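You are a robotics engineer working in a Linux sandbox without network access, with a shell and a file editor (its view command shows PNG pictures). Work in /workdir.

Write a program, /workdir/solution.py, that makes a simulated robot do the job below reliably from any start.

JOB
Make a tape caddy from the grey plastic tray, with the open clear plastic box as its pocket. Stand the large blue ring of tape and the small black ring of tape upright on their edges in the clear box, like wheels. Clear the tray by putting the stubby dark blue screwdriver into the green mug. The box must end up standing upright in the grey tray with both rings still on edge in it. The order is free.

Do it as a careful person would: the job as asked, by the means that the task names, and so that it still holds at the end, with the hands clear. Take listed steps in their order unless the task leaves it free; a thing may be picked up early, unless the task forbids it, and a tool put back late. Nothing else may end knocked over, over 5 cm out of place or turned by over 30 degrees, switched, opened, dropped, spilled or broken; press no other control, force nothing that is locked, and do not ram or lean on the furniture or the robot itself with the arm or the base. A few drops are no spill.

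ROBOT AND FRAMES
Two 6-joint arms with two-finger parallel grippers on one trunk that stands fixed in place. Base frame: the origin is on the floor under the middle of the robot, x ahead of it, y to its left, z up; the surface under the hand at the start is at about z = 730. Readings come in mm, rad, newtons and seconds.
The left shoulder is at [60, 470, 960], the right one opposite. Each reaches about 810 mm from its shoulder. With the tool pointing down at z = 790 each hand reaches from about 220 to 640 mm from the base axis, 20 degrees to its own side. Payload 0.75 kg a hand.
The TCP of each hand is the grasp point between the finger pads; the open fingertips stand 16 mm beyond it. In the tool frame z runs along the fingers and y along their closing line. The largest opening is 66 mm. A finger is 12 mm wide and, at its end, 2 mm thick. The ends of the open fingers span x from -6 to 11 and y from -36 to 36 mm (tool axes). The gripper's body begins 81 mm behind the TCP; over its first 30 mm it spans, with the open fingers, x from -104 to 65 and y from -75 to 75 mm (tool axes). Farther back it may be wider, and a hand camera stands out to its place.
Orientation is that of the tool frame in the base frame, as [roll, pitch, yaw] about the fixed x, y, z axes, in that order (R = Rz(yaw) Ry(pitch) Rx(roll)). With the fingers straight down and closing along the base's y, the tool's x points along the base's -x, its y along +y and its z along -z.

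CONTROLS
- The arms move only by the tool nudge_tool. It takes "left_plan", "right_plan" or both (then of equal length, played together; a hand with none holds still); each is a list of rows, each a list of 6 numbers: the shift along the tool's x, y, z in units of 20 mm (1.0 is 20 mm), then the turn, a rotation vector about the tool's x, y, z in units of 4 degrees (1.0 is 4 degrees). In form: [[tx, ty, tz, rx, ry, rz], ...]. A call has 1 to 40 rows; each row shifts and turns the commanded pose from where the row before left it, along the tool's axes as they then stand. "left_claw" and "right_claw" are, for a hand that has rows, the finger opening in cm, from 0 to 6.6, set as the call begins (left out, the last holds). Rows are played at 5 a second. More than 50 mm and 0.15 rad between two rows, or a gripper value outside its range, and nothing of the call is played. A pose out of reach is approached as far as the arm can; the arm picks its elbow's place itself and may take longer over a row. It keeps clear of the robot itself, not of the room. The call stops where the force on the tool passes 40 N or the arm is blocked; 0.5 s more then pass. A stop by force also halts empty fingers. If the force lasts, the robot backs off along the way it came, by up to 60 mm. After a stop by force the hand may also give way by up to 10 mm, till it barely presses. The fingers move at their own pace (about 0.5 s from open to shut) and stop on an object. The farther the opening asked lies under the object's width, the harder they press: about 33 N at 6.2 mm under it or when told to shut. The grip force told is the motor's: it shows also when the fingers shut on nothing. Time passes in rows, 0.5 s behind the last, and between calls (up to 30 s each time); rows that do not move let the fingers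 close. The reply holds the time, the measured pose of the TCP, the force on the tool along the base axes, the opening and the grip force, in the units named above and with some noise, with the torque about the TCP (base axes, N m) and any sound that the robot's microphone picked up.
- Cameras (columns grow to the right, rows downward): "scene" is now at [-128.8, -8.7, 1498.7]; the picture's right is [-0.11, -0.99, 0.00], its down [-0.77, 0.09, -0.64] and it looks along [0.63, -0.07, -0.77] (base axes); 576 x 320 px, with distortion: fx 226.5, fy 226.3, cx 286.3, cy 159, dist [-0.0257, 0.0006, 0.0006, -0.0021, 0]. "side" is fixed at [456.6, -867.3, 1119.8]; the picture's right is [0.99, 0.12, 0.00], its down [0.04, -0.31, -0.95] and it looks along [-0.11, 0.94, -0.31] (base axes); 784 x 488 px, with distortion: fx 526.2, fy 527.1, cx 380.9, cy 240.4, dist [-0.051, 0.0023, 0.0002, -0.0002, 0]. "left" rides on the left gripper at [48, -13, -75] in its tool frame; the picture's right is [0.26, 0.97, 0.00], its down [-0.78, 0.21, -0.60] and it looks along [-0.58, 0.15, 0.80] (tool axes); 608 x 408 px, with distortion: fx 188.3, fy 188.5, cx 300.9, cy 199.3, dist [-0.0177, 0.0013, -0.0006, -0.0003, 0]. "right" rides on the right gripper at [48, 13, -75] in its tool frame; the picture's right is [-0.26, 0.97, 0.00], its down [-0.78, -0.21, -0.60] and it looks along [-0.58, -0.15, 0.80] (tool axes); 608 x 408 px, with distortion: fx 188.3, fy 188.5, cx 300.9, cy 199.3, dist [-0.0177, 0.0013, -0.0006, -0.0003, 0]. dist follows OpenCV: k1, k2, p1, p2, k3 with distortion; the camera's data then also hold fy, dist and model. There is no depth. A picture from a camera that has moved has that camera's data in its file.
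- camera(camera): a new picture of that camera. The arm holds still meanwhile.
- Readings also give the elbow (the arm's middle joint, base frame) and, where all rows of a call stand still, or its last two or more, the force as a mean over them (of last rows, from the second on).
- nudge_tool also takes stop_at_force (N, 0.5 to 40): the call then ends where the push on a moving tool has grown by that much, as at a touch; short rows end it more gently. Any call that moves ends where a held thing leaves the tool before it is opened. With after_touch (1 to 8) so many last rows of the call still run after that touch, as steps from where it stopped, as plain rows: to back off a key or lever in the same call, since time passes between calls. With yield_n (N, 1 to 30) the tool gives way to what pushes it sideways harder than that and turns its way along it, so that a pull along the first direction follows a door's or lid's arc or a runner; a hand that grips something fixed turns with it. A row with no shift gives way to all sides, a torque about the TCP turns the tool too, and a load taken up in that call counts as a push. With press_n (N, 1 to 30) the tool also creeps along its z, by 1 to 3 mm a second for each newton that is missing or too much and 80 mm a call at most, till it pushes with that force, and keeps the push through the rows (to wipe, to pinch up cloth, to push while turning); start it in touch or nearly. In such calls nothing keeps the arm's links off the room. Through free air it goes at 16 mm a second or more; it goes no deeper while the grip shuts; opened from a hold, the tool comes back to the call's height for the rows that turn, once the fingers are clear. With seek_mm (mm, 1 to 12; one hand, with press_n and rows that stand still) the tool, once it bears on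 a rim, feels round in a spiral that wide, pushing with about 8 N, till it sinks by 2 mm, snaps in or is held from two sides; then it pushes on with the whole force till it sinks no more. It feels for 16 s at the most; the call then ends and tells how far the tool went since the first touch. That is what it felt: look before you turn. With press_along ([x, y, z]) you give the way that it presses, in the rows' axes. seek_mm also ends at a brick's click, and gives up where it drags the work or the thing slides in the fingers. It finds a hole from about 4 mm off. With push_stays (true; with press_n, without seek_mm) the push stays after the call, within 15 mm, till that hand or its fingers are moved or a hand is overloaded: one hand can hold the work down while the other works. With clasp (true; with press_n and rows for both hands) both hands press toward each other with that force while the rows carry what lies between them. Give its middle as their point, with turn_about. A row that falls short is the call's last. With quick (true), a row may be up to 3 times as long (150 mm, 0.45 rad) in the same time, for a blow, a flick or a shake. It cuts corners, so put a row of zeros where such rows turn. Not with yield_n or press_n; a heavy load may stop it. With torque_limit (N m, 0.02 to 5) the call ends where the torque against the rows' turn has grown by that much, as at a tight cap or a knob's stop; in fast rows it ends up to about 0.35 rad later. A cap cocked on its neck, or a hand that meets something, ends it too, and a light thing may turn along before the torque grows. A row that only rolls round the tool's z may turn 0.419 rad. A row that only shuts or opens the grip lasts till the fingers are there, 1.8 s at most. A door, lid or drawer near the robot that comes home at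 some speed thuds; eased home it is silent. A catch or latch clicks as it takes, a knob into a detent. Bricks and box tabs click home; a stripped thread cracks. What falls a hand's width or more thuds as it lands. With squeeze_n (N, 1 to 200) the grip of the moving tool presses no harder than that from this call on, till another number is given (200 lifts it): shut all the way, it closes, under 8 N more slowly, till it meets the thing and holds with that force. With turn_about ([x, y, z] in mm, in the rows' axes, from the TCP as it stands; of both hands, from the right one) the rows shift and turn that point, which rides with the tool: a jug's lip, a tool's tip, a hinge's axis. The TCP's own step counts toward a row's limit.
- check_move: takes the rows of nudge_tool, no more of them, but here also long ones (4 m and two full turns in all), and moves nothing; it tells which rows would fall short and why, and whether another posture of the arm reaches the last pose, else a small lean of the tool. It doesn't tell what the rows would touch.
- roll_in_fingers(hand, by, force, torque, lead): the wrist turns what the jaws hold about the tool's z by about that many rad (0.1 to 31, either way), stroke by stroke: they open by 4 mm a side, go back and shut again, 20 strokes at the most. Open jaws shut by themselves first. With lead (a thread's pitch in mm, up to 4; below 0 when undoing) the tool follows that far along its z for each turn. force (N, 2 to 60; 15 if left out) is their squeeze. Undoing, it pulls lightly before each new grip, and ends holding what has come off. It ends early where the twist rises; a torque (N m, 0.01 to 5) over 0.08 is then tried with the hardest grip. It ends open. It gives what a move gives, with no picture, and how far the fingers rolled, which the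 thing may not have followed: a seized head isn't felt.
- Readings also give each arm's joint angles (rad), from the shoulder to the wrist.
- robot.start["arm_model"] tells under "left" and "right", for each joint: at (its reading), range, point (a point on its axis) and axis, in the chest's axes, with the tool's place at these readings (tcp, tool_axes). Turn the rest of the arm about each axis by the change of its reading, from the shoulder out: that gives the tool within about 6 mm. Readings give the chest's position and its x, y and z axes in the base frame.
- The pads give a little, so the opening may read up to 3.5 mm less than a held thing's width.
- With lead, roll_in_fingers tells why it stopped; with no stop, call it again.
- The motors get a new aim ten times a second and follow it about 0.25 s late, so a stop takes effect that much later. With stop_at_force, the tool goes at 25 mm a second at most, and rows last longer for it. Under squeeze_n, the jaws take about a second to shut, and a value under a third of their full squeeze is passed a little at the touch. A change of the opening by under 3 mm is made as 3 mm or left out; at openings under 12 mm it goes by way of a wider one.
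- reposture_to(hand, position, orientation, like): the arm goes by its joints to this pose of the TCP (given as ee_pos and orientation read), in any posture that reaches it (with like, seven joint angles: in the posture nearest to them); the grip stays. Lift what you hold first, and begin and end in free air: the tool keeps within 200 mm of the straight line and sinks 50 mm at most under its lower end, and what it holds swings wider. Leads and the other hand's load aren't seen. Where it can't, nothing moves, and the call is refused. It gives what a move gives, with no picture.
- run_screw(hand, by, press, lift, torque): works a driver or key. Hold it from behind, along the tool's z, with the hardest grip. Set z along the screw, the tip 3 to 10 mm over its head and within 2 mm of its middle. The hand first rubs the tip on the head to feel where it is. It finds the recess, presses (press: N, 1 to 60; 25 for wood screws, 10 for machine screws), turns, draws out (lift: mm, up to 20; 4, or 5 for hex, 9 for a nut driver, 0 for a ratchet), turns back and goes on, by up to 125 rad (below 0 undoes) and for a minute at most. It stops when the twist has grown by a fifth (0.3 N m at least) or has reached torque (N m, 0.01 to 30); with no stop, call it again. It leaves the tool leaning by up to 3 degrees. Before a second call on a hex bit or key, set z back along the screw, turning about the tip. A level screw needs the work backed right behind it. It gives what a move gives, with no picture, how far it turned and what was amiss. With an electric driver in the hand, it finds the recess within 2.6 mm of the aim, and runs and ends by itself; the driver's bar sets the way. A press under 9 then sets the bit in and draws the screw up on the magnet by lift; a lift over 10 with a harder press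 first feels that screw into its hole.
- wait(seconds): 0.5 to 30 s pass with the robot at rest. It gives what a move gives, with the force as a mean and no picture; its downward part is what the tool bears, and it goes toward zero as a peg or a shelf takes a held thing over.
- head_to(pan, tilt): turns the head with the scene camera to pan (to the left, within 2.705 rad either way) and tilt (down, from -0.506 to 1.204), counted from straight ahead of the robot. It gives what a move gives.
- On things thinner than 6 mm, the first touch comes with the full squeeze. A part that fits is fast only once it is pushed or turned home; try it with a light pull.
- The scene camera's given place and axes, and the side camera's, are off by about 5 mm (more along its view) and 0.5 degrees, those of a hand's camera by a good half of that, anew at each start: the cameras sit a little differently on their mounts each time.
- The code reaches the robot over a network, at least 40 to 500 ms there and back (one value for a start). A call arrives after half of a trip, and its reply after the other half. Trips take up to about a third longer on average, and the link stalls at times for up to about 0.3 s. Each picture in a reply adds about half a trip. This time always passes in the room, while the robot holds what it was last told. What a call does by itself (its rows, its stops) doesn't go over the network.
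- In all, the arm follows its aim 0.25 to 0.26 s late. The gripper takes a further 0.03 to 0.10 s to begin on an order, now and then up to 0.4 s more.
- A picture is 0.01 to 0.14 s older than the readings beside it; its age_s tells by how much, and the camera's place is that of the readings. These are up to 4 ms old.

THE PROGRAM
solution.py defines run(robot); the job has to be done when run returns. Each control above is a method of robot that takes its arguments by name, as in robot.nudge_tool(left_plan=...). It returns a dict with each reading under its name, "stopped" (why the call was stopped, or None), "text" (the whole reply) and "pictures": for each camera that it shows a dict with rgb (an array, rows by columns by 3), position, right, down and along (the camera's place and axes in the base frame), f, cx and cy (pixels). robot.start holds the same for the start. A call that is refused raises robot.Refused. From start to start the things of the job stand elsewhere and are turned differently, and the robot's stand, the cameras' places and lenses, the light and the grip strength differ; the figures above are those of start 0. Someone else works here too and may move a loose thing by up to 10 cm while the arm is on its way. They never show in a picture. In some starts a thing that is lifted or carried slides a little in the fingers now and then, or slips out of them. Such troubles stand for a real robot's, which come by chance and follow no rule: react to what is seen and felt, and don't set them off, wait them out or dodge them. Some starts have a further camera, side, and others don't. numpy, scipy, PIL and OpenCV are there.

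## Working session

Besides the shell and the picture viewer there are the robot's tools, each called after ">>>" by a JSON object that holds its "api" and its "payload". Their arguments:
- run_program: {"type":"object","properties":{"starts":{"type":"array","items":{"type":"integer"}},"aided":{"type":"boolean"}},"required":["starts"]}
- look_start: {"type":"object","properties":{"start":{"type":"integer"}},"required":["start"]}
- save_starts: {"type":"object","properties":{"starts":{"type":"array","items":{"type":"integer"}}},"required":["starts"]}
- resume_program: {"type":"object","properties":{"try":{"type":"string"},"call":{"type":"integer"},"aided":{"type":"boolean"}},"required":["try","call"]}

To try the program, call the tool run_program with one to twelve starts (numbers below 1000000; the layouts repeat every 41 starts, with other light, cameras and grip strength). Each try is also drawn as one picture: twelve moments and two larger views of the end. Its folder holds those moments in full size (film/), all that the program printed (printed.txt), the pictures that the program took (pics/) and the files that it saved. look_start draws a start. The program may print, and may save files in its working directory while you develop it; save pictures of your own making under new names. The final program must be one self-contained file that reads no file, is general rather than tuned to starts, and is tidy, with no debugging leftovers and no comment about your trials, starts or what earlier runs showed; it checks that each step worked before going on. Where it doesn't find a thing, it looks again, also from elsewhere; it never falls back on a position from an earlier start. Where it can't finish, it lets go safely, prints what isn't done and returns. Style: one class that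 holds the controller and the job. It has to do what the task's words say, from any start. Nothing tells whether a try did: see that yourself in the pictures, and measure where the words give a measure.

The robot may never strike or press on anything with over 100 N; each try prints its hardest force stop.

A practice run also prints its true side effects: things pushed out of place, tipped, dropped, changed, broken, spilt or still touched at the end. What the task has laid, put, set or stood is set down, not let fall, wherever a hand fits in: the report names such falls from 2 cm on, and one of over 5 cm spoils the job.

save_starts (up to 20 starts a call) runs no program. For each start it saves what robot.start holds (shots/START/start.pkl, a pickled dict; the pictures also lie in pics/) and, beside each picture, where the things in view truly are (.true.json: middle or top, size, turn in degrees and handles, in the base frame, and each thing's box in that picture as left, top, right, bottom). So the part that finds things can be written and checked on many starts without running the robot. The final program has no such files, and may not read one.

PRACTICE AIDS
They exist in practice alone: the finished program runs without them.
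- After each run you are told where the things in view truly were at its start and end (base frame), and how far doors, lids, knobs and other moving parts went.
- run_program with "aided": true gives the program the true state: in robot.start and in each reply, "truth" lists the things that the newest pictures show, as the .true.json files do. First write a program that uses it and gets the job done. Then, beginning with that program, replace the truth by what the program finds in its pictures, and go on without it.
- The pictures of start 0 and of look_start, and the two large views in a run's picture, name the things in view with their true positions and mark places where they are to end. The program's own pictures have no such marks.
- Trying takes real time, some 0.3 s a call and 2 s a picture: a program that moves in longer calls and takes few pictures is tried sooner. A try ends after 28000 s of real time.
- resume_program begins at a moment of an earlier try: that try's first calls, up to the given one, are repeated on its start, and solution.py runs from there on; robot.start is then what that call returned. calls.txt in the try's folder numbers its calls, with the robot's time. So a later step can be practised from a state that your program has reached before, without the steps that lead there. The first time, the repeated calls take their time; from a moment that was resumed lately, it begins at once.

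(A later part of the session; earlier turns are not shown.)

>>> {"api": "run_program", "payload": {"starts": [154,155,156,157,158,159,160,161,162,163,113,114], "aided": true}}

```text
start 154: the program ran to its end; ended at 409 s after 175 calls; force stops 0; side effects: none; picture: runs/042_start154/film.png
truly, at the start (base frame, mm): masking tape middle [400.0, 12.0, 742.0], turned 171.0 degrees; spares box top [419.0, -229.0, 734.0], turned -91.0 degrees; insulating tape middle [529.0, -357.0, 739.0], turned 71.0 degrees; stubby screwdriver middle [660.0, -200.0, 750.0], turned 180.0 degrees; mug middle [546.0, 246.0, 777.0], turned 110.0 degrees; spares box middle [419.0, -229.0, 760.0], turned -91.0 degrees; ball tray top [660.0, -200.0, 734.0], turned -90.0 degrees; lid middle [400.0, -500.0, 748.0], turned 180.0 degrees; usb stick middle [636.0, -375.0, 734.0], turned -110.0 degrees
truly, at the end (base frame, mm): masking tape middle [659.0, -208.0, 792.0], turned -5.0 degrees; spares box top [655.0, -195.0, 738.0], turned -6.0 degrees; insulating tape middle [650.0, -179.0, 769.0], turned -4.0 degrees; stubby screwdriver middle [560.0, 233.0, 784.0], turned 39.0 degrees; mug middle [546.0, 246.0, 777.0], turned 110.0 degrees; spares box middle [655.0, -195.0, 764.0], turned -6.0 degrees; ball tray top [659.0, -200.0, 734.0], turned -90.0 degrees; lid middle [400.0, -500.0, 748.0], turned 180.0 degrees
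truly, parts that move: top pedestal drawer slides from 0 (shut) to 455 (open) mm: 0 at the start, 0 to 0 on the way, 0 at the end

start 155: the program ran to its end; ended at 595 s after 235 calls; force stops 3, the hardest at 40 N; side effects: none; picture: runs/042_start155/film.png
truly, at the start (base frame, mm): masking tape middle [283.0, 66.0, 742.0], turned -81.0 degrees; spares box top [297.0, -146.0, 734.0], turned 171.0 degrees; insulating tape middle [508.0, -304.0, 739.0], turned -77.0 degrees; stubby screwdriver middle [610.0, -50.0, 750.0], turned 180.0 degrees; mug middle [442.0, 410.0, 777.0], turned -144.0 degrees; spares box middle [297.0, -146.0, 760.0], turned 171.0 degrees; ball tray top [610.0, -50.0, 734.0], turned -90.0 degrees; sponge middle [545.0, 230.0, 746.0]; ball tube cap middle [660.0, 170.0, 868.0], turned 180.0 degrees; ball tube middle [660.0, 170.0, 797.0], turned 180.0 degrees; lid middle [350.0, -350.0, 748.0], turned 180.0 degrees; ball tray middle [610.0, -50.0, 746.0], turned -90.0 degrees
truly, at the end (base frame, mm): masking tape middle [607.0, -42.0, 794.0], turned 2.0 degrees; spares box top [605.0, -54.0, 738.0], turned 2.0 degrees; insulating tape middle [637.0, -68.0, 769.0], turned 179.0 degrees; stubby screwdriver middle [450.0, 424.0, 783.0], turned 131.0 degrees; mug middle [442.0, 410.0, 777.0], turned -144.0 degrees; spares box middle [605.0, -54.0, 764.0], turned 2.0 degrees; ball tray top [613.0, -51.0, 734.0], turned -90.0 degrees; lid middle [350.0, -350.0, 748.0], turned 180.0 degrees
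truly, parts that move: space bar slides from 0 (shut) to 1 (open) mm: -0 at the start, -0 to -0 on the way, -0 at the end
there is no way to set the blue ring down
there is no way to set the blue ring down
the right arm stopped: stopped in row 24 (right hand): the force on the tool passed its limit at 40 N (the readings are from after the stop); the commanded pose is now the measured one
the right arm stopped: stopped in row 2 (right hand): the force on the tool passed its limit at 40 N (the readings are from after the stop); the commanded pose is now the measured one
the right arm stopped: stopped in row 2 (right hand): the force on the tool passed its limit at 40 N (the readings are from after the stop); the commanded pose is now the measured one

start 156: the program ran to its end; ended at 586 s after 246 calls; force stops 0; side effects: none; picture: runs/042_start156/film.png
truly, at the start (base frame, mm): masking tape middle [291.0, -9.0, 742.0], turned 160.0 degrees; spares box top [334.0, -230.0, 734.0], turned 49.0 degrees; insulating tape middle [499.0, -295.0, 739.0], turned -60.0 degrees; stubby screwdriver middle [610.0, -150.0, 750.0], turned 180.0 degrees; mug middle [582.0, 328.0, 777.0], turned -141.0 degrees; spares box middle [334.0, -230.0, 760.0], turned 49.0 degrees; ball tray top [610.0, -150.0, 734.0], turned -90.0 degrees; sponge middle [545.0, 130.0, 746.0]; ball tube cap middle [660.0, 70.0, 868.0], turned 180.0 degrees; lid middle [350.0, -450.0, 748.0], turned 180.0 degrees
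truly, at the end (base frame, mm): masking tape middle [614.0, -161.0, 794.0], turned -4.0 degrees; spares box top [607.0, -148.0, 738.0], turned 176.0 degrees; insulating tape middle [624.0, -135.0, 769.0], turned 176.0 degrees; stubby screwdriver middle [606.0, 345.0, 784.0], turned 35.0 degrees; mug middle [582.0, 329.0, 777.0], turned -141.0 degrees; spares box middle [607.0, -148.0, 764.0], turned 176.0 degrees; ball tray top [614.0, -149.0, 734.0], turned -90.0 degrees; lid middle [350.0, -450.0, 748.0], turned 180.0 degrees
the screwdriver slipped out of the fingers
there is no way to set the screwdriver down
the screwdriver slipped out of the fingers
the screwdriver slipped out of the fingers

start 157: the program ran to its end; ended at 503 s after 205 calls; force stops 0; side effects: none; picture: runs/042_start157/film.png
truly, at the start (base frame, mm): masking tape middle [498.0, -22.0, 742.0], turned 96.0 degrees; spares box top [396.0, -321.0, 734.0], turned -31.0 degrees; insulating tape middle [578.0, -406.0, 739.0], turned -101.0 degrees; stubby screwdriver middle [710.0, -250.0, 750.0], turned 180.0 degrees; mug middle [607.0, 231.0, 777.0], turned 157.0 degrees; spares box middle [396.0, -321.0, 760.0], turned -31.0 degrees; ball tray top [710.0, -250.0, 734.0], turned -90.0 degrees; lid middle [450.0, -550.0, 748.0], turned 180.0 degrees; usb stick middle [686.0, -425.0, 734.0], turned -110.0 degrees
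truly, at the end (base frame, mm): masking tape middle [697.0, -256.0, 794.0], turned -11.0 degrees; spares box top [705.0, -241.0, 738.0], turned 172.0 degrees; insulating tape middle [708.0, -230.0, 769.0], turned -2.0 degrees; stubby screwdriver middle [632.0, 229.0, 784.0], turned 29.0 degrees; mug middle [607.0, 231.0, 777.0], turned 157.0 degrees; spares box middle [705.0, -241.0, 764.0], turned 172.0 degrees; ball tray top [710.0, -251.0, 734.0], turned -90.0 degrees; lid middle [450.0, -550.0, 748.0], turned 180.0 degrees
truly, parts that move: top pedestal drawer slides from 0 (shut) to 455 (open) mm: 0 at the start, 0 to 0 on the way, 0 at the end; middle pedestal drawer slides from 0 (shut) to 455 (open) mm: 0 at the start, 0 to 0 on the way, 0 at the end
there is no way to set the blue ring down
there is no way to set the blue ring down

start 158: the program ran to its end; ended at 423 s after 172 calls; force stops 0; side effects: none; picture: runs/042_start158/film.png
truly, at the start (base frame, mm): masking tape middle [331.0, -57.0, 742.0], turned -78.0 degrees; spares box top [356.0, -213.0, 734.0], turned -159.0 degrees; insulating tape middle [492.0, -432.0, 739.0], turned -30.0 degrees; stubby screwdriver middle [610.0, -200.0, 750.0], turned -180.0 degrees; mug middle [572.0, 252.0, 777.0], turned -21.0 degrees; spares box middle [356.0, -213.0, 760.0], turned -159.0 degrees; ball tray top [610.0, -200.0, 734.0], turned -90.0 degrees; lid middle [350.0, -500.0, 748.0], turned -180.0 degrees; usb stick middle [586.0, -375.0, 734.0], turned -110.0 degrees; sponge middle [545.0, 80.0, 746.0]; ball tube cap middle [660.0, 20.0, 868.0], turned -180.0 degrees
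truly, at the end (base frame, mm): masking tape middle [617.0, -215.0, 792.0], turned 1.0 degrees; spares box top [605.0, -201.0, 738.0], turned -1.0 degrees; insulating tape middle [630.0, -189.0, 769.0], turned -1.0 degrees; stubby screwdriver middle [562.0, 260.0, 784.0], turned 44.0 degrees; mug middle [572.0, 251.0, 777.0], turned -21.0 degrees; spares box middle [605.0, -201.0, 764.0], turned -1.0 degrees; ball tray top [609.0, -201.0, 734.0], turned -90.0 degrees; lid middle [350.0, -500.0, 748.0], turned -180.0 degrees
truly, parts that move: space bar slides from 0 (shut) to 1 (open) mm: -0 at the start, -0 to -0 on the way, -0 at the end

start 159: the program ran to its end; ended at 445 s after 184 calls; force stops 0; side effects: none; picture: runs/042_start159/film.png
truly, at the start (base frame, mm): masking tape middle [355.0, 111.0, 742.0], turned -20.0 degrees; spares box top [279.0, -247.0, 734.0], turned 94.0 degrees; insulating tape middle [507.0, -363.0, 739.0], turned -72.0 degrees; stubby screwdriver middle [610.0, -150.0, 750.0], turned 180.0 degrees; mug middle [587.0, 264.0, 777.0], turned -24.0 degrees; spares box middle [279.0, -247.0, 760.0], turned 94.0 degrees; ball tray top [610.0, -150.0, 734.0], turned -90.0 degrees; sponge middle [545.0, 130.0, 746.0]; ball tube cap middle [660.0, 70.0, 868.0], turned 180.0 degrees; ball tube middle [660.0, 70.0, 797.0], turned 180.0 degrees; lid middle [350.0, -450.0, 748.0], turned 180.0 degrees; ball tray middle [610.0, -150.0, 746.0], turned -90.0 degrees
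truly, at the end (base frame, mm): masking tape middle [606.0, -166.0, 792.0], turned 176.0 degrees; spares box top [603.0, -145.0, 738.0], turned -5.0 degrees; insulating tape middle [612.0, -132.0, 769.0], turned -3.0 degrees; stubby screwdriver middle [578.0, 274.0, 784.0], turned 44.0 degrees; mug middle [587.0, 263.0, 777.0], turned -24.0 degrees; spares box middle [603.0, -145.0, 764.0], turned -5.0 degrees; ball tray top [614.0, -149.0, 734.0], turned -89.0 degrees; lid middle [350.0, -450.0, 748.0], turned 180.0 degrees
truly, parts that move: space bar slides from 0 (shut) to 1 (open) mm: -0 at the start, -0 to -0 on the way, -0 at the end

start 160: the program ran to its end; ended at 450 s after 180 calls; force stops 0; side effects: none; picture: runs/042_start160/film.png
truly, at the start (base frame, mm): masking tape middle [359.0, 99.0, 742.0], turned 47.0 degrees; spares box top [367.0, -239.0, 734.0], turned 59.0 degrees; insulating tape middle [515.0, -398.0, 739.0], turned 110.0 degrees; stubby screwdriver middle [610.0, -150.0, 750.0], turned 180.0 degrees; mug middle [527.0, 318.0, 777.0], turned -145.0 degrees; spares box middle [367.0, -239.0, 760.0], turned 59.0 degrees; ball tray top [610.0, -150.0, 734.0], turned -90.0 degrees; sponge middle [545.0, 130.0, 746.0]; ball tube cap middle [660.0, 70.0, 868.0], turned 180.0 degrees; ball tube middle [660.0, 70.0, 797.0], turned 180.0 degrees; lid middle [350.0, -450.0, 748.0], turned 180.0 degrees; usb stick middle [586.0, -325.0, 734.0], turned -110.0 degrees; ball tray middle [610.0, -150.0, 746.0], turned -90.0 degrees
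truly, at the end (base frame, mm): masking tape middle [604.0, -160.0, 792.0], turned 177.0 degrees; spares box top [601.0, -149.0, 738.0], turned 177.0 degrees; insulating tape middle [597.0, -134.0, 769.0], turned 177.0 degrees; stubby screwdriver middle [542.0, 337.0, 784.0], turned 107.0 degrees; mug middle [527.0, 318.0, 777.0], turned -145.0 degrees; spares box middle [601.0, -149.0, 764.0], turned 177.0 degrees; ball tray top [612.0, -148.0, 734.0], turned -90.0 degrees; lid middle [350.0, -450.0, 748.0], turned 180.0 degrees
truly, parts that move: space bar slides from 0 (shut) to 1 (open) mm: -0 at the start, -0 to -0 on the way, -0 at the end
the screwdriver is not where it was

start 161: the program ran to its end; ended at 566 s after 213 calls; force stops 0; side effects: none; picture: runs/042_start161/film.png
truly, at the start (base frame, mm): masking tape middle [405.0, -41.0, 742.0], turned -30.0 degrees; spares box top [403.0, -293.0, 734.0], turned -8.0 degrees; insulating tape middle [589.0, -448.0, 739.0], turned -157.0 degrees; stubby screwdriver middle [660.0, -200.0, 750.0], turned 180.0 degrees; mug middle [566.0, 226.0, 777.0], turned -22.0 degrees; spares box middle [403.0, -293.0, 760.0], turned -8.0 degrees; ball tray top [660.0, -200.0, 734.0], turned -90.0 degrees; sponge middle [595.0, 80.0, 746.0]; ball tube cap middle [710.0, 20.0, 868.0], turned 180.0 degrees; ball tube middle [710.0, 20.0, 797.0], turned 180.0 degrees; lid middle [400.0, -500.0, 748.0], turned 180.0 degrees
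truly, at the end (base frame, mm): masking tape middle [654.0, -222.0, 794.0], turned 166.0 degrees; spares box top [656.0, -208.0, 738.0], turned 175.0 degrees; insulating tape middle [659.0, -193.0, 769.0], turned 177.0 degrees; stubby screwdriver middle [556.0, 236.0, 784.0], turned 28.0 degrees; mug middle [566.0, 226.0, 777.0], turned -22.0 degrees; spares box middle [656.0, -208.0, 764.0], turned 175.0 degrees; ball tray top [664.0, -214.0, 734.0], turned -89.0 degrees; lid middle [400.0, -500.0, 748.0], turned 180.0 degrees
truly, parts that move: top pedestal drawer slides from 0 (shut) to 455 (open) mm: 0 at the start, 0 to 0 on the way, 0 at the end; space bar slides from 0 (shut) to 1 (open) mm: -0 at the start, -0 to -0 on the way, -0 at the end; middle pedestal drawer slides from 0 (shut) to 455 (open) mm: 0 at the start, 0 to 0 on the way, 0 at the end
something is in the way of the black ring
something is in the way of the black ring

start 162: the program ran to its end; ended at 406 s after 170 calls; force stops 0; side effects: none; picture: runs/042_start162/film.png
truly, at the start (base frame, mm): masking tape middle [350.0, 62.0, 742.0], turned 33.0 degrees; spares box top [385.0, -236.0, 734.0], turned 147.0 degrees; insulating tape middle [433.0, -379.0, 739.0], turned 70.0 degrees; stubby screwdriver middle [610.0, -200.0, 750.0], turned 180.0 degrees; mug middle [460.0, 228.0, 777.0], turned 49.0 degrees; spares box middle [385.0, -236.0, 760.0], turned 147.0 degrees; ball tray top [610.0, -200.0, 734.0], turned -90.0 degrees; sponge middle [545.0, 80.0, 746.0]; ball tube cap middle [660.0, 20.0, 868.0], turned 180.0 degrees; ball tube middle [660.0, 20.0, 797.0], turned 180.0 degrees; lid middle [350.0, -500.0, 748.0], turned 180.0 degrees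; ball tray middle [610.0, -200.0, 746.0], turned -90.0 degrees; usb stick middle [586.0, -375.0, 734.0], turned -110.0 degrees
truly, at the end (base frame, mm): masking tape middle [622.0, -213.0, 794.0], turned 174.0 degrees; spares box top [610.0, -199.0, 738.0], turned -8.0 degrees; insulating tape middle [609.0, -183.0, 769.0], turned 173.0 degrees; stubby screwdriver middle [498.0, 201.0, 784.0], turned -130.0 degrees; mug middle [516.0, 220.0, 777.0], turned 47.0 degrees; spares box middle [610.0, -199.0, 764.0], turned -8.0 degrees; ball tray top [611.0, -200.0, 734.0], turned -90.0 degrees; lid middle [350.0, -500.0, 748.0], turned 180.0 degrees

start 163: the program ran to its end; ended at 447 s after 174 calls; force stops 0; side effects: none; picture: runs/042_start163/film.png
truly, at the start (base frame, mm): masking tape middle [336.0, -71.0, 742.0], turned 76.0 degrees; spares box top [405.0, -262.0, 734.0], turned -114.0 degrees; insulating tape middle [441.0, -417.0, 739.0], turned -3.0 degrees; stubby screwdriver middle [610.0, -250.0, 750.0], turned 180.0 degrees; mug middle [481.0, 163.0, 777.0], turned 12.0 degrees; spares box middle [405.0, -262.0, 760.0], turned -114.0 degrees; ball tray top [610.0, -250.0, 734.0], turned -90.0 degrees; sponge middle [545.0, 30.0, 746.0]; ball tube cap middle [660.0, -30.0, 868.0], turned 180.0 degrees; ball tube middle [660.0, -30.0, 797.0], turned 180.0 degrees
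truly, at the end (base frame, mm): masking tape middle [618.0, -260.0, 794.0], turned 180.0 degrees; spares box top [606.0, -248.0, 738.0], turned 0.0 degrees; insulating tape middle [612.0, -233.0, 769.0], turned 0.0 degrees; stubby screwdriver middle [465.0, 153.0, 783.0], turned -86.0 degrees; mug middle [481.0, 163.0, 777.0], turned 12.0 degrees; spares box middle [606.0, -248.0, 764.0], turned 0.0 degrees; ball tray top [610.0, -250.0, 734.0], turned -90.0 degrees; lid middle [350.0, -550.0, 748.0], turned 180.0 degrees

start 113: the program ran to its end; ended at 480 s after 187 calls; force stops 0; side effects: none; picture: runs/042_start113/film.png
truly, at the start (base frame, mm): masking tape middle [400.0, 12.0, 742.0], turned 171.0 degrees; spares box top [419.0, -229.0, 734.0], turned -91.0 degrees; insulating tape middle [529.0, -357.0, 739.0], turned 71.0 degrees; stubby screwdriver middle [660.0, -200.0, 750.0], turned 180.0 degrees; mug middle [546.0, 246.0, 777.0], turned 110.0 degrees; spares box middle [419.0, -229.0, 760.0], turned -91.0 degrees; ball tray top [660.0, -200.0, 734.0], turned -90.0 degrees; sponge middle [595.0, 80.0, 746.0]; ball tube cap middle [710.0, 20.0, 868.0], turned 180.0 degrees; ball tube middle [710.0, 20.0, 797.0], turned 180.0 degrees; lid middle [400.0, -500.0, 748.0], turned 180.0 degrees
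truly, at the end (base frame, mm): masking tape middle [659.0, -206.0, 792.0], turned -2.0 degrees; spares box top [653.0, -193.0, 738.0], turned -5.0 degrees; insulating tape middle [653.0, -179.0, 769.0], turned 3.0 degrees; stubby screwdriver middle [565.0, 226.0, 781.0], turned 31.0 degrees; mug middle [547.0, 245.0, 777.0], turned 109.0 degrees; spares box middle [653.0, -193.0, 764.0], turned -5.0 degrees; ball tray top [661.0, -200.0, 734.0], turned -90.0 degrees; lid middle [400.0, -500.0, 748.0], turned 180.0 degrees
truly, parts that move: top pedestal drawer slides from 0 (shut) to 455 (open) mm: 0 at the start, 0 to 0 on the way, 0 at the end
the screwdriver has moved

start 114: the program ran to its end; ended at 570 s after 210 calls; force stops 0; side effects: none; picture: runs/042_start114/film.png
truly, at the start (base frame, mm): masking tape middle [283.0, 66.0, 742.0], turned -81.0 degrees; spares box top [297.0, -146.0, 734.0], turned 171.0 degrees; insulating tape middle [508.0, -304.0, 739.0], turned -77.0 degrees; stubby screwdriver middle [610.0, -50.0, 750.0], turned 180.0 degrees; mug middle [442.0, 410.0, 777.0], turned -144.0 degrees; spares box middle [297.0, -146.0, 760.0], turned 171.0 degrees; ball tray top [610.0, -50.0, 734.0], turned -90.0 degrees; lid middle [350.0, -350.0, 748.0], turned 180.0 degrees; ball tube cap middle [660.0, 170.0, 868.0], turned 180.0 degrees; sponge middle [545.0, 230.0, 746.0]; usb stick middle [586.0, -225.0, 734.0], turned -110.0 degrees; ball tube middle [660.0, 170.0, 797.0], turned 180.0 degrees; ball tray middle [610.0, -50.0, 746.0], turned -90.0 degrees
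truly, at the end (base frame, mm): masking tape middle [601.0, -40.0, 794.0], turned -177.0 degrees; spares box top [607.0, -54.0, 738.0], turned 5.0 degrees; insulating tape middle [608.0, -65.0, 768.0], turned 1.0 degrees; stubby screwdriver middle [450.0, 428.0, 784.0], turned 129.0 degrees; mug middle [442.0, 410.0, 777.0], turned -144.0 degrees; spares box middle [607.0, -54.0, 764.0], turned 5.0 degrees; ball tray top [610.0, -50.0, 734.0], turned -90.0 degrees; lid middle [350.0, -350.0, 748.0], turned 180.0 degrees
truly, parts that move: space bar slides from 0 (shut) to 1 (open) mm: -0 at the start, -0 to -0 on the way, -0 at the end
there is no way to set the blue ring down
there is no way to set the blue ring down
```

```bash
cd /workdir/runs; sed -n '/PLAN blue ring/,$p' 042_start155/log.txt | grep -v '  est' | cut -c1-190 | head -60; echo; grep -v '  est' 042_start161/log.txt | sed -n '/PLAN black ring right final/,/STEP blue/p' | cut -c1-190 | head -60
```

```text
146 PLAN blue ring right final hold 1 cost 7.68 [266.6  22.1 749.7] az156 tilt32 xz0.5 cpu 42
148   travel r [312.6   1.6 830.3] az156 tilt32 xz0.5 err [-0.6 -1.7 -1.7] q [51 63 47 29 81 71] rows 50 w 66.0
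149 look r ['blu']  blu* 1.00/0.8
151   glide r [286.1  13.3 783.6] az156 tilt32 xz0.5 err [ 0.4 -0.1  1.1] [-0.2 -0.1  0. ] n2 F [3.5 2.8 5.6] w 66.0
152 look r ['blu']  blu* 1.00/0.8
153   glide r [279.3  16.3 771.7] az156 tilt32 xz0.5 err [-0.5  0.  -0.7] [ 0.  -0.1  0.3] n1 F [3.4 3.7 4.3] w 42.0
154   glide r [266.7  21.9 749.7] az156 tilt32 xz0.5 err [ 0.3 -0.2 -1.2] [ 0.1  0.1 -0.2] n1 F [-1.4 -5.4  5.5] w 42.0
155   fingers 0 20.3 [266.8  22.2 748.3]
156   glide r [266.8  22.2 783.3] az156 tilt32 xz0.5 err [ 0.3 -1.3 -3.3] [ 0.3 -0.5  0.1] n1 F [ 10.1  14.1 -10.2] w 20.2
157 look r []  HELD 0.97/0.6 n1 rot[-1.7 -0.   1.9] sh[-3.5 -1.6 -3.6] w20.2
159   travel r [633.8 -41.6 909. ] az66 tilt71 xz-0.5 err [-0.6  0.9 -7.7] q [  28   67   44   85   36 -150] rows 70 w 20.2
160 look r ['box']  HELD 0.99/0.6 n1 rot[-0.5  0.  -0.6] sh[-0.5  0.2  1.2] w20.2 [box?45 0.00/0.0]
161   travel r [484.6  12.6 923.6] az20 tilt30 xz0.5 err [-0.8  0.7  0.9] q [  54   58   37  -19   60 -136] rows 34 w 20.2
162 look r ['box']  HELD 0.98/0.6 n1 rot[0.5 0.7 0.5] sh[ 0.5 -0.1 -1.1] w20.2 mug~ 0.75/0.8 [box?45 0.00/0.0]
163   travel r [468.7   5.9 865. ] az20 tilt45 xz0.7 err [ 0.7 -0.3 -2.5] q [  57   53   65  -51   33 -103] rows 6 w 20.2
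164 look r ['box']  HELD 0.98/0.6 n1 rot[0.2 0.2 0.1] sh[ 0.1 -0.  -0.1] w20.2 mug~ 0.99/0.5 [box?45 0.00/0.0]
166   travel r [ 280.  -499.9 1080. ] az0 tilt0 xz-0.0 err [ 1.1  2.7 -2.9] q [ -7 -14 100   0  94  -3] rows 56 w 18.5
168   travel l [506.7 -14.8 840.3] az-20 tilt45 xz0.7 err [ 0.2 -0.2  0.3] q [-55  61  55  45  33 114] rows 47 w 65.6
169 look l ['box']  tra 0.96/0.7 bla 1.00/1.0 [box?45 0.57/0.8] box 0.57/0.8
171   travel r [635.6 -43.5 909.1] az67 tilt71 xz-0.5 err [0.  1.2 0.2] q [  27   67   43   84   37 -150] rows 41 w 18.2
172 look r ['box']  HELD 0.97/0.6 n1 rot[ 0.  10.9 -3.2] sh[2.  1.2 3.2] w18.2 [box?45 0.00/0.0]
172 PLACE FAILED there is no way to set the blue ring down
173   glide r [635.6 -42.3 944.3] az67 tilt71 xz-0.5 err [-1.7  2.5  1.7] [-0.2 -0.3 -0.9] n1 F [  4.7   3.6 -10.4] w 18.2
174 look r []  HELD 0.97/0.6 n1 rot[ 0.1 -0.1  0. ] sh[ 0.1  0.  -0. ] w18.2
174 PLACE FAILED there is no way to set the blue ring down
175   glide r [633.9 -39.8 981. ] az68 tilt71 xz-0.5 err [-1.2  0.2 -0.4] [-0.3 -0.1  0. ] n1 F [ 0.1  0.8 -8.5] w 18.2
176 look r []  HELD 0.95/0.6 n1 rot[-0.3 -0.7 -0.1] sh[-0.1  0.   0.2] w18.2
177 PLACE FAILED the right arm stopped: stopped in row 24 (right hand): the force on the tool passed its limit at 40 N (the readings are from after the stop); the commanded pose is now the m
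178   glide r [541.3 -49.1 928.8] az81 tilt41 xz-0.6 err [ -0.2  -3.3 -25.1] [-1.1  1.4 -0.6] n1 F [ 15.5  10.5 -25.5] w 18.6
179 look r []  HELD 0.93/0.6 n1 rot[-2.6 -3.8 -1.6] sh[ 0.7 -0.6  1.4] w18.6 tra 0.98/0.4 bla 1.00/0.5 box 0.65/0.6
180 PLACE FAILED the right arm stopped: stopped in row 2 (right hand): the force on the tool passed its limit at 40 N (the readings are from after the stop); the commanded pose is now the me
181   glide r [541.5 -53.8 940.2] az82 tilt40 xz-0.6 err [ -0.3  -1.9 -20. ] [-0.9  1.6 -0.9] n1 F [ 17.7  11.2 -26.2] w 18.5
182 look r []  HELD 0.91/0.6 n1 rot[ 0.9 -0.   0.5] sh[-0.3  0.1  0.3] w18.5 tra 0.95/0.4 box 0.71/0.5
183 PLACE FAILED the right arm stopped: stopped in row 2 (right hand): the force on the tool passed its limit at 40 N (the readings are from after the stop); the commanded pose is now the me
184   glide r [541.5 -57.2 915.2] az83 tilt38 xz-0.6 err [0.9 2.1 6.7] [ 0.4 -0.6 -0.6] n1 F [14.5  8.1  0.7] w 18.2
185   fingers 24.2 24.2 [542.8 -54.3 921.7]
186   fingers 40 40.3 [542.9 -54.3 922. ]
187   glide r [ 544.4 -109.2  922. ] az83 tilt39 xz-0.6 err [ 1.7  2.7 29.9] [ 2.  -2.2 -1.4] n1 F [22.5 11.5 -1.3] w 40.3
188   glide r [ 541.9 -128.   965.3] az83 tilt39 xz-0.6 err [-2.6  3.1 27.3] [ 1.4 -2.2 -0.2] n1 F [-0.7  0.2 -7.5] w 66.0
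189 look r ['blu']  tra 0.84/0.4 (blu 0.06/0.5) [blu?45 0.53/0.7] [blu?130 0.53/0.7] [blu?310 0.53/0.7] (bla 0.17/0.6) mug~ 0.81/0.5 (box 0.34/0.5)
189 STEP blue ring
190   travel r [ 280.  -499.9 1080. ] az0 tilt0 xz-0.0 err [-4.2  0.6  0.8] q [ -9 -16 101   1  93  -4] rows 22 w 66.0
191   travel l [426.7 -27.7 915.7] az-20 tilt30 xz0.5 err [-30.6 -23.9  34.9] q [-63  49  48  21  56 133] rows 8 w 65.6
192 look l ['blu']  tra 0.80/0.5 (blu 0.11/1.0) [blu?45 0.00/0.0] [blu?130 0.52/0.6] [blu?310 0.54/0.6] (bla 0.50/0.4) box 0.88/0.5
194   travel l [480.7  40.2 950.3] az-80 tilt30 xz0.5 err [-30.4 -23.5  23.7] q [ -43   45   51  -25   59 -130] rows 71 w 65.6
195 look l ['blu']  tra 0.88/0.6 (blu 0.06/0.9) [blu?45 0.00/0.0] [blu?130 0.63/0.9] [blu?310 0.63/0.9] (bla 0.34/1.0) [bla?45 1.00/1.0] bla* 1.00/1.0 box 0.81/0.5
196   travel l [484.1  20.5 915.7] az-80 tilt30 xz0.5 err [-23.6 -25.3  30.4] q [ -44   50   48  -25   56 -131] rows 4 w 65.6
197 look l ['blu']  tra 0.84/0.7 (blu 0.11/0.8) [blu?45 0.54/1.0] [blu?130 0.54/1.0] [blu?310 0.57/1.0] bla 1.00/1.0 box 0.84/0.4
198   travel l [ 280.   440.1 1080. ] az0 tilt0 xz-0.0 err [ 0.7 -3.9  0.6] q [ -7 -15 100  -3  93  -4] rows 25 w 65.6
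199 look s ['blu']  tra~ 0.94/0.9 (blu 0.08/1.0) [blu?45 0.67/1.0] [blu?130 0.79/1.0] blu* 0.79/1.0 bla~ 0.97/1.0 mug~ 0.70/1.0 box~ 0.88/0.8
201   travel r [418.3   1.4 872.4] az-0 tilt30 xz0.5 err [ 1.8  6.2 22.5] q [  62   54   51  -32   61 -102] rows 42 w 66.0
202 look r ['blu']  blu*^ 1.00/0.9 mug~ 0.92/0.7
202 PLAN blue ring right final hold 1 cost 5.81 [434.3 -32.1 762.3] az96 tilt21 xz-0.3 cpu 67
203   travel r [437.8 -65.3 851.3] az96 tilt21 xz-0.3 err [ 2.2  8.  17. ] q [ 42  49  62  19  55 -99] rows 13 w 66.0
204 look r ['blu']  blu^ 1.00/1.0
208   glide r [435.9 -48.  796.7] az96 tilt23 xz-0.3 err [-0.7  1.3  2.8] [ 0.  -0.2 -0.3] n4 F [-3.4 -2.3  3.6] w 66.0
209 look r ['blu']  blu^ 1.00/0.8
211   glide r [435.4 -42.5 783.6] az96 tilt23 xz-0.3 err [-0.5  0.8  1. ] [-0.2  0.   0.3] n2 F [-11.8 -11.5   3.7] w 42.0
212   glide r [434.4 -32.3 759.7] az96 tilt23 xz-0.3 err [ 0.6 -1.6 -0.2] [-0.3  0.3  0.2] n1 F [-11.1 -11.5   6.3] w 42.0
213   fingers 0 18.2 [435.7 -32.5 759.7]

151 PLAN black ring right final hold 0 cost 3.13 [ 582.1 -441.   790.9] az104 tilt0 xz-0.0 cpu 50
152   travel r [ 582.1 -441.   885.9] az104 tilt0 xz-0.0 err [ 0.2 -1.6 -3.6] q [  2  50  55   1  78 -27] rows 28 w 66.0
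153 look r ['bla']  bla* 0.99/1.0
154   glide r [ 584.9 -436.5  830.9] az104 tilt0 xz-0.0 err [-0.6 -0.6  1.1] [ 0.3  0.1 -0. ] n1 F [6.3 0.  5.5] w 66.0
155 look r ['bla']  bla* 1.00/1.0
156   glide r [ 584.3 -436.8  816.9] az104 tilt0 xz-0.0 err [-0.8 -0.2  0.7] [ 0.1 -0.2  0.2] n1 F [6.  1.5 4.6] w 66.0
157   glide r [ 584.3 -436.8  790.9] az104 tilt0 xz-0.0 err [ 0.3 -0.6 -0.9] [-0.  -0.   0.1] n1 F [-0.8 -0.8  5.1] w 66.0
158   fingers 0 18.2 [ 584.5 -437.7  789.6]
159   glide r [ 584.5 -437.7  824.6] az170 tilt0 xz0.0 err [ 1.6 -0.1  2.6] [ 0. -0.  0.] n1 F [-3.5  0.8 -9.1] w 18.2
160 look r []  HELD 1.00/0.5 n1 rot[-3.   1.7  0.1] sh[ 0.2 -0.8  0.2] w18.2
162   travel r [ 648.3 -188.1  870.9] az3 tilt34 xz0.6 err [ 1.3 -1.6 -2.9] q [  29   60   47  -20   47 -139] rows 45 w 18.2
163 look r ['box']  HELD 0.98/0.5 n1 rot[-0.4  1.3  0.4] sh[-0.5 -0.4  0.4] w18.2 tra 0.91/0.6 (box 0.36/0.5) [box?45 0.00/0.0]
166   travel r [ 544.4 -215.3  888.7] az60 tilt30 xz0.5 err [1.5 0.1 0.2] q [ 20  40  76  29  45 123] rows 87 w 18.2
167 look r ['box']  HELD 0.90/0.5 n1 rot[ 2.6  1.3 -0.4] sh[0.1 0.4 3.2] w18.2 tra 0.93/0.4 blu 1.00/1.0 (box 0.26/0.7) [box?45 0.37/0.8] [box?130 0.32/0.7] [box?310 0.39/0.7]
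168   travel r [ 560.9 -187.6  940.7] az60 tilt15 xz0.3 err [ 1.7 -1.  -1.5] q [ 26  50  46  10  74 144] rows 6 w 18.2
169 look r ['box']  HELD 0.94/0.5 n43 rot[  0.1 -13.3  -0.2] sh[ 5.8  0.2 -0.8] w18.2 tra 1.00/0.5 blu 1.00/1.0 [box?45 0.60/0.8] box 0.59/0.8
172   travel r [ 646.8 -189.2  873.9] az-0 tilt33 xz0.5 err [2.2 2.6 1.9] q [  30   60   44  -20   50 -138] rows 84 w 18.2
173 look r ['box']  HELD 0.82/0.5 n43 rot[  0.2 -22.    0.3] sh[12.9 -0.4  2.3] w18.2 tra 0.90/0.6 [box?45 0.36/0.5] box 0.68/0.5
174   glide r [ 643.7 -190.2  864.6] az-1 tilt31 xz0.5 err [0.3 1.2 3.2] [0.2 0.5 0.1] n1 F [-12.6  -6.6   1.7] w 18.2
175   glide r [ 643.7 -190.2  846.6] az-1 tilt31 xz0.5 err [-1.4 -0.7 -2.1] [-0.3 -0.3  0. ] n1 F [4.3 4.6 6.3] w 18.2
176   glide r [ 643.7 -190.2  826.6] az-1 tilt31 xz0.5 err [ 0.2 -0.4 -1. ] [-0.   0.1  0. ] n1 F [6.4 3.9 4.7] w 18.2
177   glide r [ 643.7 -190.2  806.6] az-1 tilt31 xz0.5 err [ 0.6 -0.8  0.3] [-0.1  0.   0.3] n1 F [6.4 3.3 6. ] w 18.2
178   glide r [ 643.7 -190.2  799.1] az-1 tilt31 xz0.5 err [-0.6 -0.9 -0.5] [-0.1 -0.2  0.2] n1 F [3.1 1.6 4.6] w 18.2
179   fingers 24.2 24.4 [ 642.9 -191.2  798.2]
180   fingers 28 28.4 [ 643.  -191.3  797.9]
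181   glide r [ 643.  -191.3  852.9] az-1 tilt31 xz0.5 err [-0.7  0.5  1. ] [ 0.1 -0.2 -0.1] n1 F [ 1.1 -0.7 -8.7] w 28.4
182   glide r [ 627.6 -190.9  898.6] az-1 tilt31 xz0.5 err [ 1.  -0.8 -0.1] [-0.2 -0.3  0.3] n1 F [24.5 14.3 -3.4] w 66.0
183 look r ['bla']  tra 0.82/0.8 blu 1.00/1.0 bla* 0.94/1.0 box 0.59/0.8
183 STEP blue ring
```

```bash
cd /workdir/runs; sed -n '/PLAN screw/,/STEP box/p' 042_start156/log.txt | grep -v '  glide' | cut -c1-170 | head -100
```

```text
 31 PLAN screwdriver right table hold 0 cost 4.32 [ 633.4 -152.7  754.6] az18 tilt30 xz0.5 cpu 19
 32   travel r [ 588.9 -167.6  837.2] az18 tilt30 xz0.5 err [-0.3 -0.7  0.6] q [  31   54   63   -9   36 -136] rows 15 w 66.0
 33 look r ['scr']  tra 0.80/0.6 blu~ 0.99/0.4 mug~ 0.99/0.5 scr* 0.84/1.0
 33      est [ 613.6 -152.5  750.5] z-axis 1.3 90.0 x-yaw -22.7 | true [610.0, -150.0, 750.0] 180.0 0 [734.0, 767.0]
 35 look r ['scr']  tra 0.91/0.5 [scr?45 0.77/1.0] scr* 0.77/1.0
 35      est [ 612.7 -152.3  750.5] z-axis 1.3 90.0 x-yaw -0.9 | true [610.0, -150.0, 750.0] 180.0 0 [734.0, 767.0]
 38   fingers 0 33.5 [ 632.9 -152.7  757.7]
 40 look r []  HELD 0.68/0.8 n1 rot[-0.8  1.4  1.7] sh[ 2.8 -0.6  1.6] w33.5 tra 0.93/0.5 mug~ 0.60/0.4
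 40      est [ 616.1 -149.9  785.6] z-axis -0.5 89.0 x-yaw 84.3 | true [614.0, -148.0, 786.0] 178.0 1 [769.0, 803.0]
 41   travel r [454.4 -69.3 784. ] az-28 tilt27 xz0.4 err [ 0.2  0.2 -3.4] q [ 54  65  51 -27  64 -82] rows 18 w 33.2
 42 look r []  HELD 0.75/0.8 n1 rot[ 0.3  2.3 -0.4] sh[-0.6 -0.1  0.8] w33.2
 42      est [440.6 -60.1 771.7] z-axis -29.5 88.0 x-yaw -33.1 | true [438.0, -58.0, 773.0] 149.0 11 [752.0, 794.0]
 45   fingers 39.2 39.5 [455.4 -69.  755.4]
 46   fingers 54 54.5 [455.3 -69.3 755. ]
 49 look r ['scr']  blu 0.97/1.0 scr* 0.88/1.0
 49      est [440.  -61.8 746.5] z-axis -31.2 90.0 x-yaw 59.2 | true [438.0, -60.0, 746.0] 149.0 0 [730.0, 763.0]
 50 STEP screwdriver
 50 PLAN screwdriver left final hold 1 cost 4.47 [412.2 -44.9 751.4] az-31 tilt30 xz0.5 cpu 25
 51   travel r [ 280.  -500.2 1080. ] az0 tilt0 xz-0.0 err [ 0.7 -0.  -2.8] q [ -8 -14 100   3  95  -5] rows 35 w 66.0
 53   travel l [371.5 -20.3 833.7] az-31 tilt30 xz0.5 err [0.2 1.7 0.2] q [-64  50  70  29  37 132] rows 53 w 66.0
 54 look l ['scr']  blu 1.00/1.0 scr* 0.84/1.0 box~ 0.70/0.7
 54      est [439.4 -61.7 746.5] z-axis -32.0 90.0 x-yaw 54.7 | true [438.0, -60.0, 746.0] 149.0 0 [730.0, 763.0]
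 57 look l ['scr']  blu 0.99/1.0 [scr?45 0.80/1.0] scr* 0.80/1.0
 57      est [439.8 -61.7 746.5] z-axis -32.3 90.0 x-yaw 55.3 | true [438.0, -60.0, 746.0] 149.0 0 [730.0, 763.0]
 60   fingers 0 5.0 [411.7 -45.5 750.4]
 61 PLACE FAILED the screwdriver slipped out of the fingers
 61 FAILED the screwdriver slipped out of the fingers
 62 STEP screwdriver
 64   travel l [456.1  30.1 911. ] az-100 tilt30 xz0.5 err [-0.2  0.4 13.8] q [ -41   51   51  -27   64 -108] rows 68 w 66.0
 65 look l ['scr']  tra 0.74/0.6 blu 1.00/0.6 scr* 0.92/1.0
 65      est [430.9 -53.1 746.5] z-axis -33.6 90.0 x-yaw -123.2 | true [429.0, -52.0, 746.0] 147.0 22 [724.0, 769.0]
 65 PLAN screwdriver left final hold 1 cost 5.56 [408.7 -38.3 754.5] az-34 tilt25 xz-0.4 cpu 28
 66   travel l [375.3 -16.1 840.6] az-34 tilt25 xz-0.4 err [ 1.3 -2.1 11.1] q [-62  49  67  20  41 -37] rows 28 w 66.0
 67 look l ['scr']  tra 0.88/0.9 scr* 0.94/1.0
 67      est [427.  -52.8 746.5] z-axis -31.0 90.0 x-yaw -112.6 | true [429.0, -52.0, 746.0] 147.0 22 [724.0, 769.0]
 72 look l ['scr']  tra 0.85/0.8 scr* 0.86/1.0
 72      est [425.6 -51.8 746.5] z-axis -30.3 90.0 x-yaw -116.1 | true [429.0, -52.0, 746.0] 147.0 22 [724.0, 769.0]
 78   fingers 0 5.2 [403.4 -39.3 754.8]
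 80 look l []  HELD 0.64/0.3 n43 rot[  0.4 -38.1   4.2] sh[-3.5 -0.3  2. ] w5.2
 80      est [421.9 -51.7 799.3] z-axis -35.7 52.1 x-yaw -30.4 | true [428.0, -52.0, 781.0] 148.0 18 [759.0, 803.0]
 80 PLACE FAILED there is no way to set the screwdriver down
 81 PLACE FAILED the screwdriver slipped out of the fingers
 81 FAILED the screwdriver slipped out of the fingers
 82 STEP screwdriver
 83   travel l [414.6  -5.8 930. ] az-80 tilt15 xz-0.3 err [ 0.2 -0.4 -0.4] q [-52  54  39  -5  73  32] rows 11 w 66.0
 84 look l ['scr']  tra~ 0.95/0.5 blu 1.00/0.4 bla~ 1.00/1.0 (scr 0.04/1.0) [scr?45 0.83/0.9] scr* 0.83/0.9
 84      est [381.8 -24.2 746.5] z-axis -45.4 90.0 x-yaw 78.6 | true [380.0, -24.0, 746.0] 137.0 0 [730.0, 763.0]
 84 PLAN screwdriver right table hold 0 cost 2.97 [399.5 -42.1 753.5] az135 tilt15 xz-0.3 cpu 36
 85   travel l [ 280.   439.8 1080. ] az0 tilt0 xz-0.0 err [ 1.3  1.9 -5.5] q [ -7 -14 101   1  93  -5] rows 24 w 66.0
 86   travel r [416.8 -59.6 845.3] az135 tilt15 xz-0.3 err [-1.5 -0.5 -1.4] q [ 43  57  51  19  74 -94] rows 31 w 66.0
 87 look r ['scr']  blu 0.98/0.5 [scr?45 0.65/1.0] scr* 0.65/1.0
 87      est [383.1 -26.5 746.5] z-axis -42.6 90.0 x-yaw 46.6 | true [380.0, -24.0, 746.0] 137.0 0 [730.0, 763.0]
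 89 look r ['scr']  blu 0.98/0.5 [scr?45 0.63/1.0] scr* 0.64/1.0
 89      est [384.  -26.9 746.5] z-axis -42.5 90.0 x-yaw 49.4 | true [380.0, -24.0, 746.0] 137.0 0 [730.0, 763.0]
 93   fingers 0 34.2 [402.6 -43.  755.2]
 95 look r []  HELD 0.64/0.7 n43 rot[-1.4 -1.9 -7.9] sh[-4.  -0.2  1.5] w34.2
 95      est [380.  -27.1 782.4] z-axis -34.2 91.8 x-yaw 123.9 | true [381.0, -23.0, 782.0] 138.0 0 [766.0, 799.0]
 96   travel r [447.4 -67.6 785.6] az100 tilt13 xz-0.2 err [-0.3 -1.6 -1. ] q [ 41  60  56  16  58 -60] rows 13 w 34.2
 97 look r []  HELD 0.63/0.8 n43 rot[ 2.3 10.9  8.6] sh[ 1.4 -0.5 -2.9] w34.2 mug~ 0.81/0.4
 97      est [444.9 -43.3 772.6] z-axis -83.4 79.1 x-yaw -88.2 | true [441.0, -40.0, 775.0] 97.0 2 [756.0, 793.0]
 98   travel r [446.9 -67.3 783.2] az106 tilt24 xz-0.4 err [-0.2 -0.2 -1.3] q [ 38  60  61  31  54 -81] rows 5 w 34.2
 99 look r []  HELD 0.66/0.8 n43 rot[0.2 0.8 0.6] sh[ 0.5  0.8 -1.5] w34.2
 99      est [440.  -41.7 775.5] z-axis -75.4 89.0 x-yaw -83.3 | true [437.0, -39.0, 778.0] 106.0 9 [754.0, 801.0]
102   fingers 40.2 40.2 [448.5 -65.5 752.8]
103   fingers 54 54.2 [449.1 -65.5 753. ]
106 look r ['scr']  blu 0.88/0.5 mug~ 0.82/0.4 [scr?45 0.61/1.0] scr* 0.66/1.0
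106      est [439.7 -37.7 746.5] z-axis -74.7 90.0 x-yaw -168.1 | true [437.0, -33.0, 746.0] 106.0 0 [730.0, 763.0]
107 STEP box
200 PLAN screwdriver left final hold 1 cost 2.92 [430.4  -3.8 751.4] az-74 tilt30 xz0.5 cpu 66
201   travel r [ 280.  -500.2 1080. ] az0 tilt0 xz-0.0 err [ 2.2  1.4 -3.5] q [ -8 -13 100   3  95  -5] rows 24 w 66.0
202   travel l [417.   41.8 833.7] az-74 tilt30 xz0.5 err [-0.8  0.4  0.8] q [ -46   45   79  -25   31 -130] rows 23 w 66.0
203 look l ['scr']  scr* 0.84/1.0
203      est [439.5 -34.9 746.5] z-axis -75.1 90.0 x-yaw -149.8 | true [437.0, -33.0, 746.0] 106.0 0 [730.0, 763.0]
205 look l ['scr']  scr* 0.81/1.0
205      est [439.3 -35.1 746.5] z-axis -75.5 90.0 x-yaw -149.8 | true [437.0, -33.0, 746.0] 106.0 0 [730.0, 763.0]
208   fingers 0 5.0 [431.2  -4.4 751.1]
209 PLACE FAILED the screwdriver slipped out of the fingers
209 FAILED the screwdriver slipped out of the fingers
210 STEP screwdriver
211   travel l [430.6  10.7 930. ] az-80 tilt15 xz0.3 err [0.2 0.7 0.6] q [ -50   53   42   -6   72 -146] rows 5 w 66.0
212 look l ['scr']  scr* 0.88/1.0
212      est [437.3 -23.3 746.5] z-axis -75.6 90.0 x-yaw 21.0 | true [436.0, -20.0, 746.0] 103.0 22 [724.0, 769.0]
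212 PLAN screwdriver left final hold 1 cost 3.93 [429.3   7.8 752. ] az-76 tilt25 xz0.4 cpu 68
213   travel l [419.3  46.7 838.1] az-76 tilt25 xz0.4 err [-0.6 -2.9  2.5] q [ -47   46   75  -17   37 -135] rows 6 w 66.0
214 look l ['scr']  scr* 0.85/1.0
214      est [437.6 -23.3 746.5] z-axis -75.8 90.0 x-yaw -34.4 | true [436.0, -20.0, 746.0] 103.0 22 [724.0, 769.0]
216 look l ['scr']  scr* 0.86/1.0
216      est [437.4 -23.9 746.5] z-axis -76.3 90.0 x-yaw -32.0 | true [436.0, -20.0, 746.0] 103.0 22 [724.0, 769.0]
220   fingers 0 5.0 [429.7   5.8 753.3]
222 look l []  HELD 0.67/0.6 n1 rot[-0.7  2.6  0.2] sh[ 0.  -0.   1.9] w5.0
222      est [436.  -24.6 779.6] z-axis -76.6 87.8 x-yaw -98.7 | true [435.0, -20.0, 780.0] 102.0 17 [759.0, 801.0]
223   travel l [607.4 348.  931.1] az44 tilt42 xz-0.7 err [-0.9 -1.5 -3.3] q [-26  45  65  46  62 -88] rows 34 w 5.0
224 look l ['mug']  HELD 0.72/0.5 n43 rot[ 0.3  9.4 -0.3] sh[-5.2  0.5  7.5] w5.0 [mug?45 0.00/0.0]
224      est [599.2 339.6 730.3] z-axis -13.3 0.1 x-yaw -6.9 | true [582.0, 328.0, 777.0] -141.0 0 [730.0, 825.0]
224      est [604.7 345.  893.7] z-axis -133.8 143.6 x-yaw 45.3 | true [602.0, 341.0, 897.0] 44.0 66 [845.0, 949.0]
225   travel l [516.7 447.6 919.7] az-100 tilt30 xz0.5 err [-1.2 -1.3 -1.5] q [  8  40  70 -27  81 -62] rows 27 w 5.0
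226 look l ['mug']  HELD 0.83/0.6 n1 rot[ 0.  -0.8 -0.5] sh[ 0.8  0.3 -1.1] w5.0 [mug?45 0.78/0.9] mug 0.76/0.9
226      est [599.4 338.8 730.3] z-axis -28.5 0.1 x-yaw -7.6 | true [582.0, 328.0, 777.0] -141.0 0 [730.0, 825.0]
226      est [509.  414.3 910.3] z-axis -99.4 73.0 x-yaw -103.9 | true [510.0, 417.0, 914.0] 79.0 18 [888.0, 941.0]
227   travel l [605.8 344.3 943.4] az44 tilt50 xz-0.8 err [ 0.3 -0.9  2.3] q [-29  44  68  57  62 -95] rows 31 w 5.0
```

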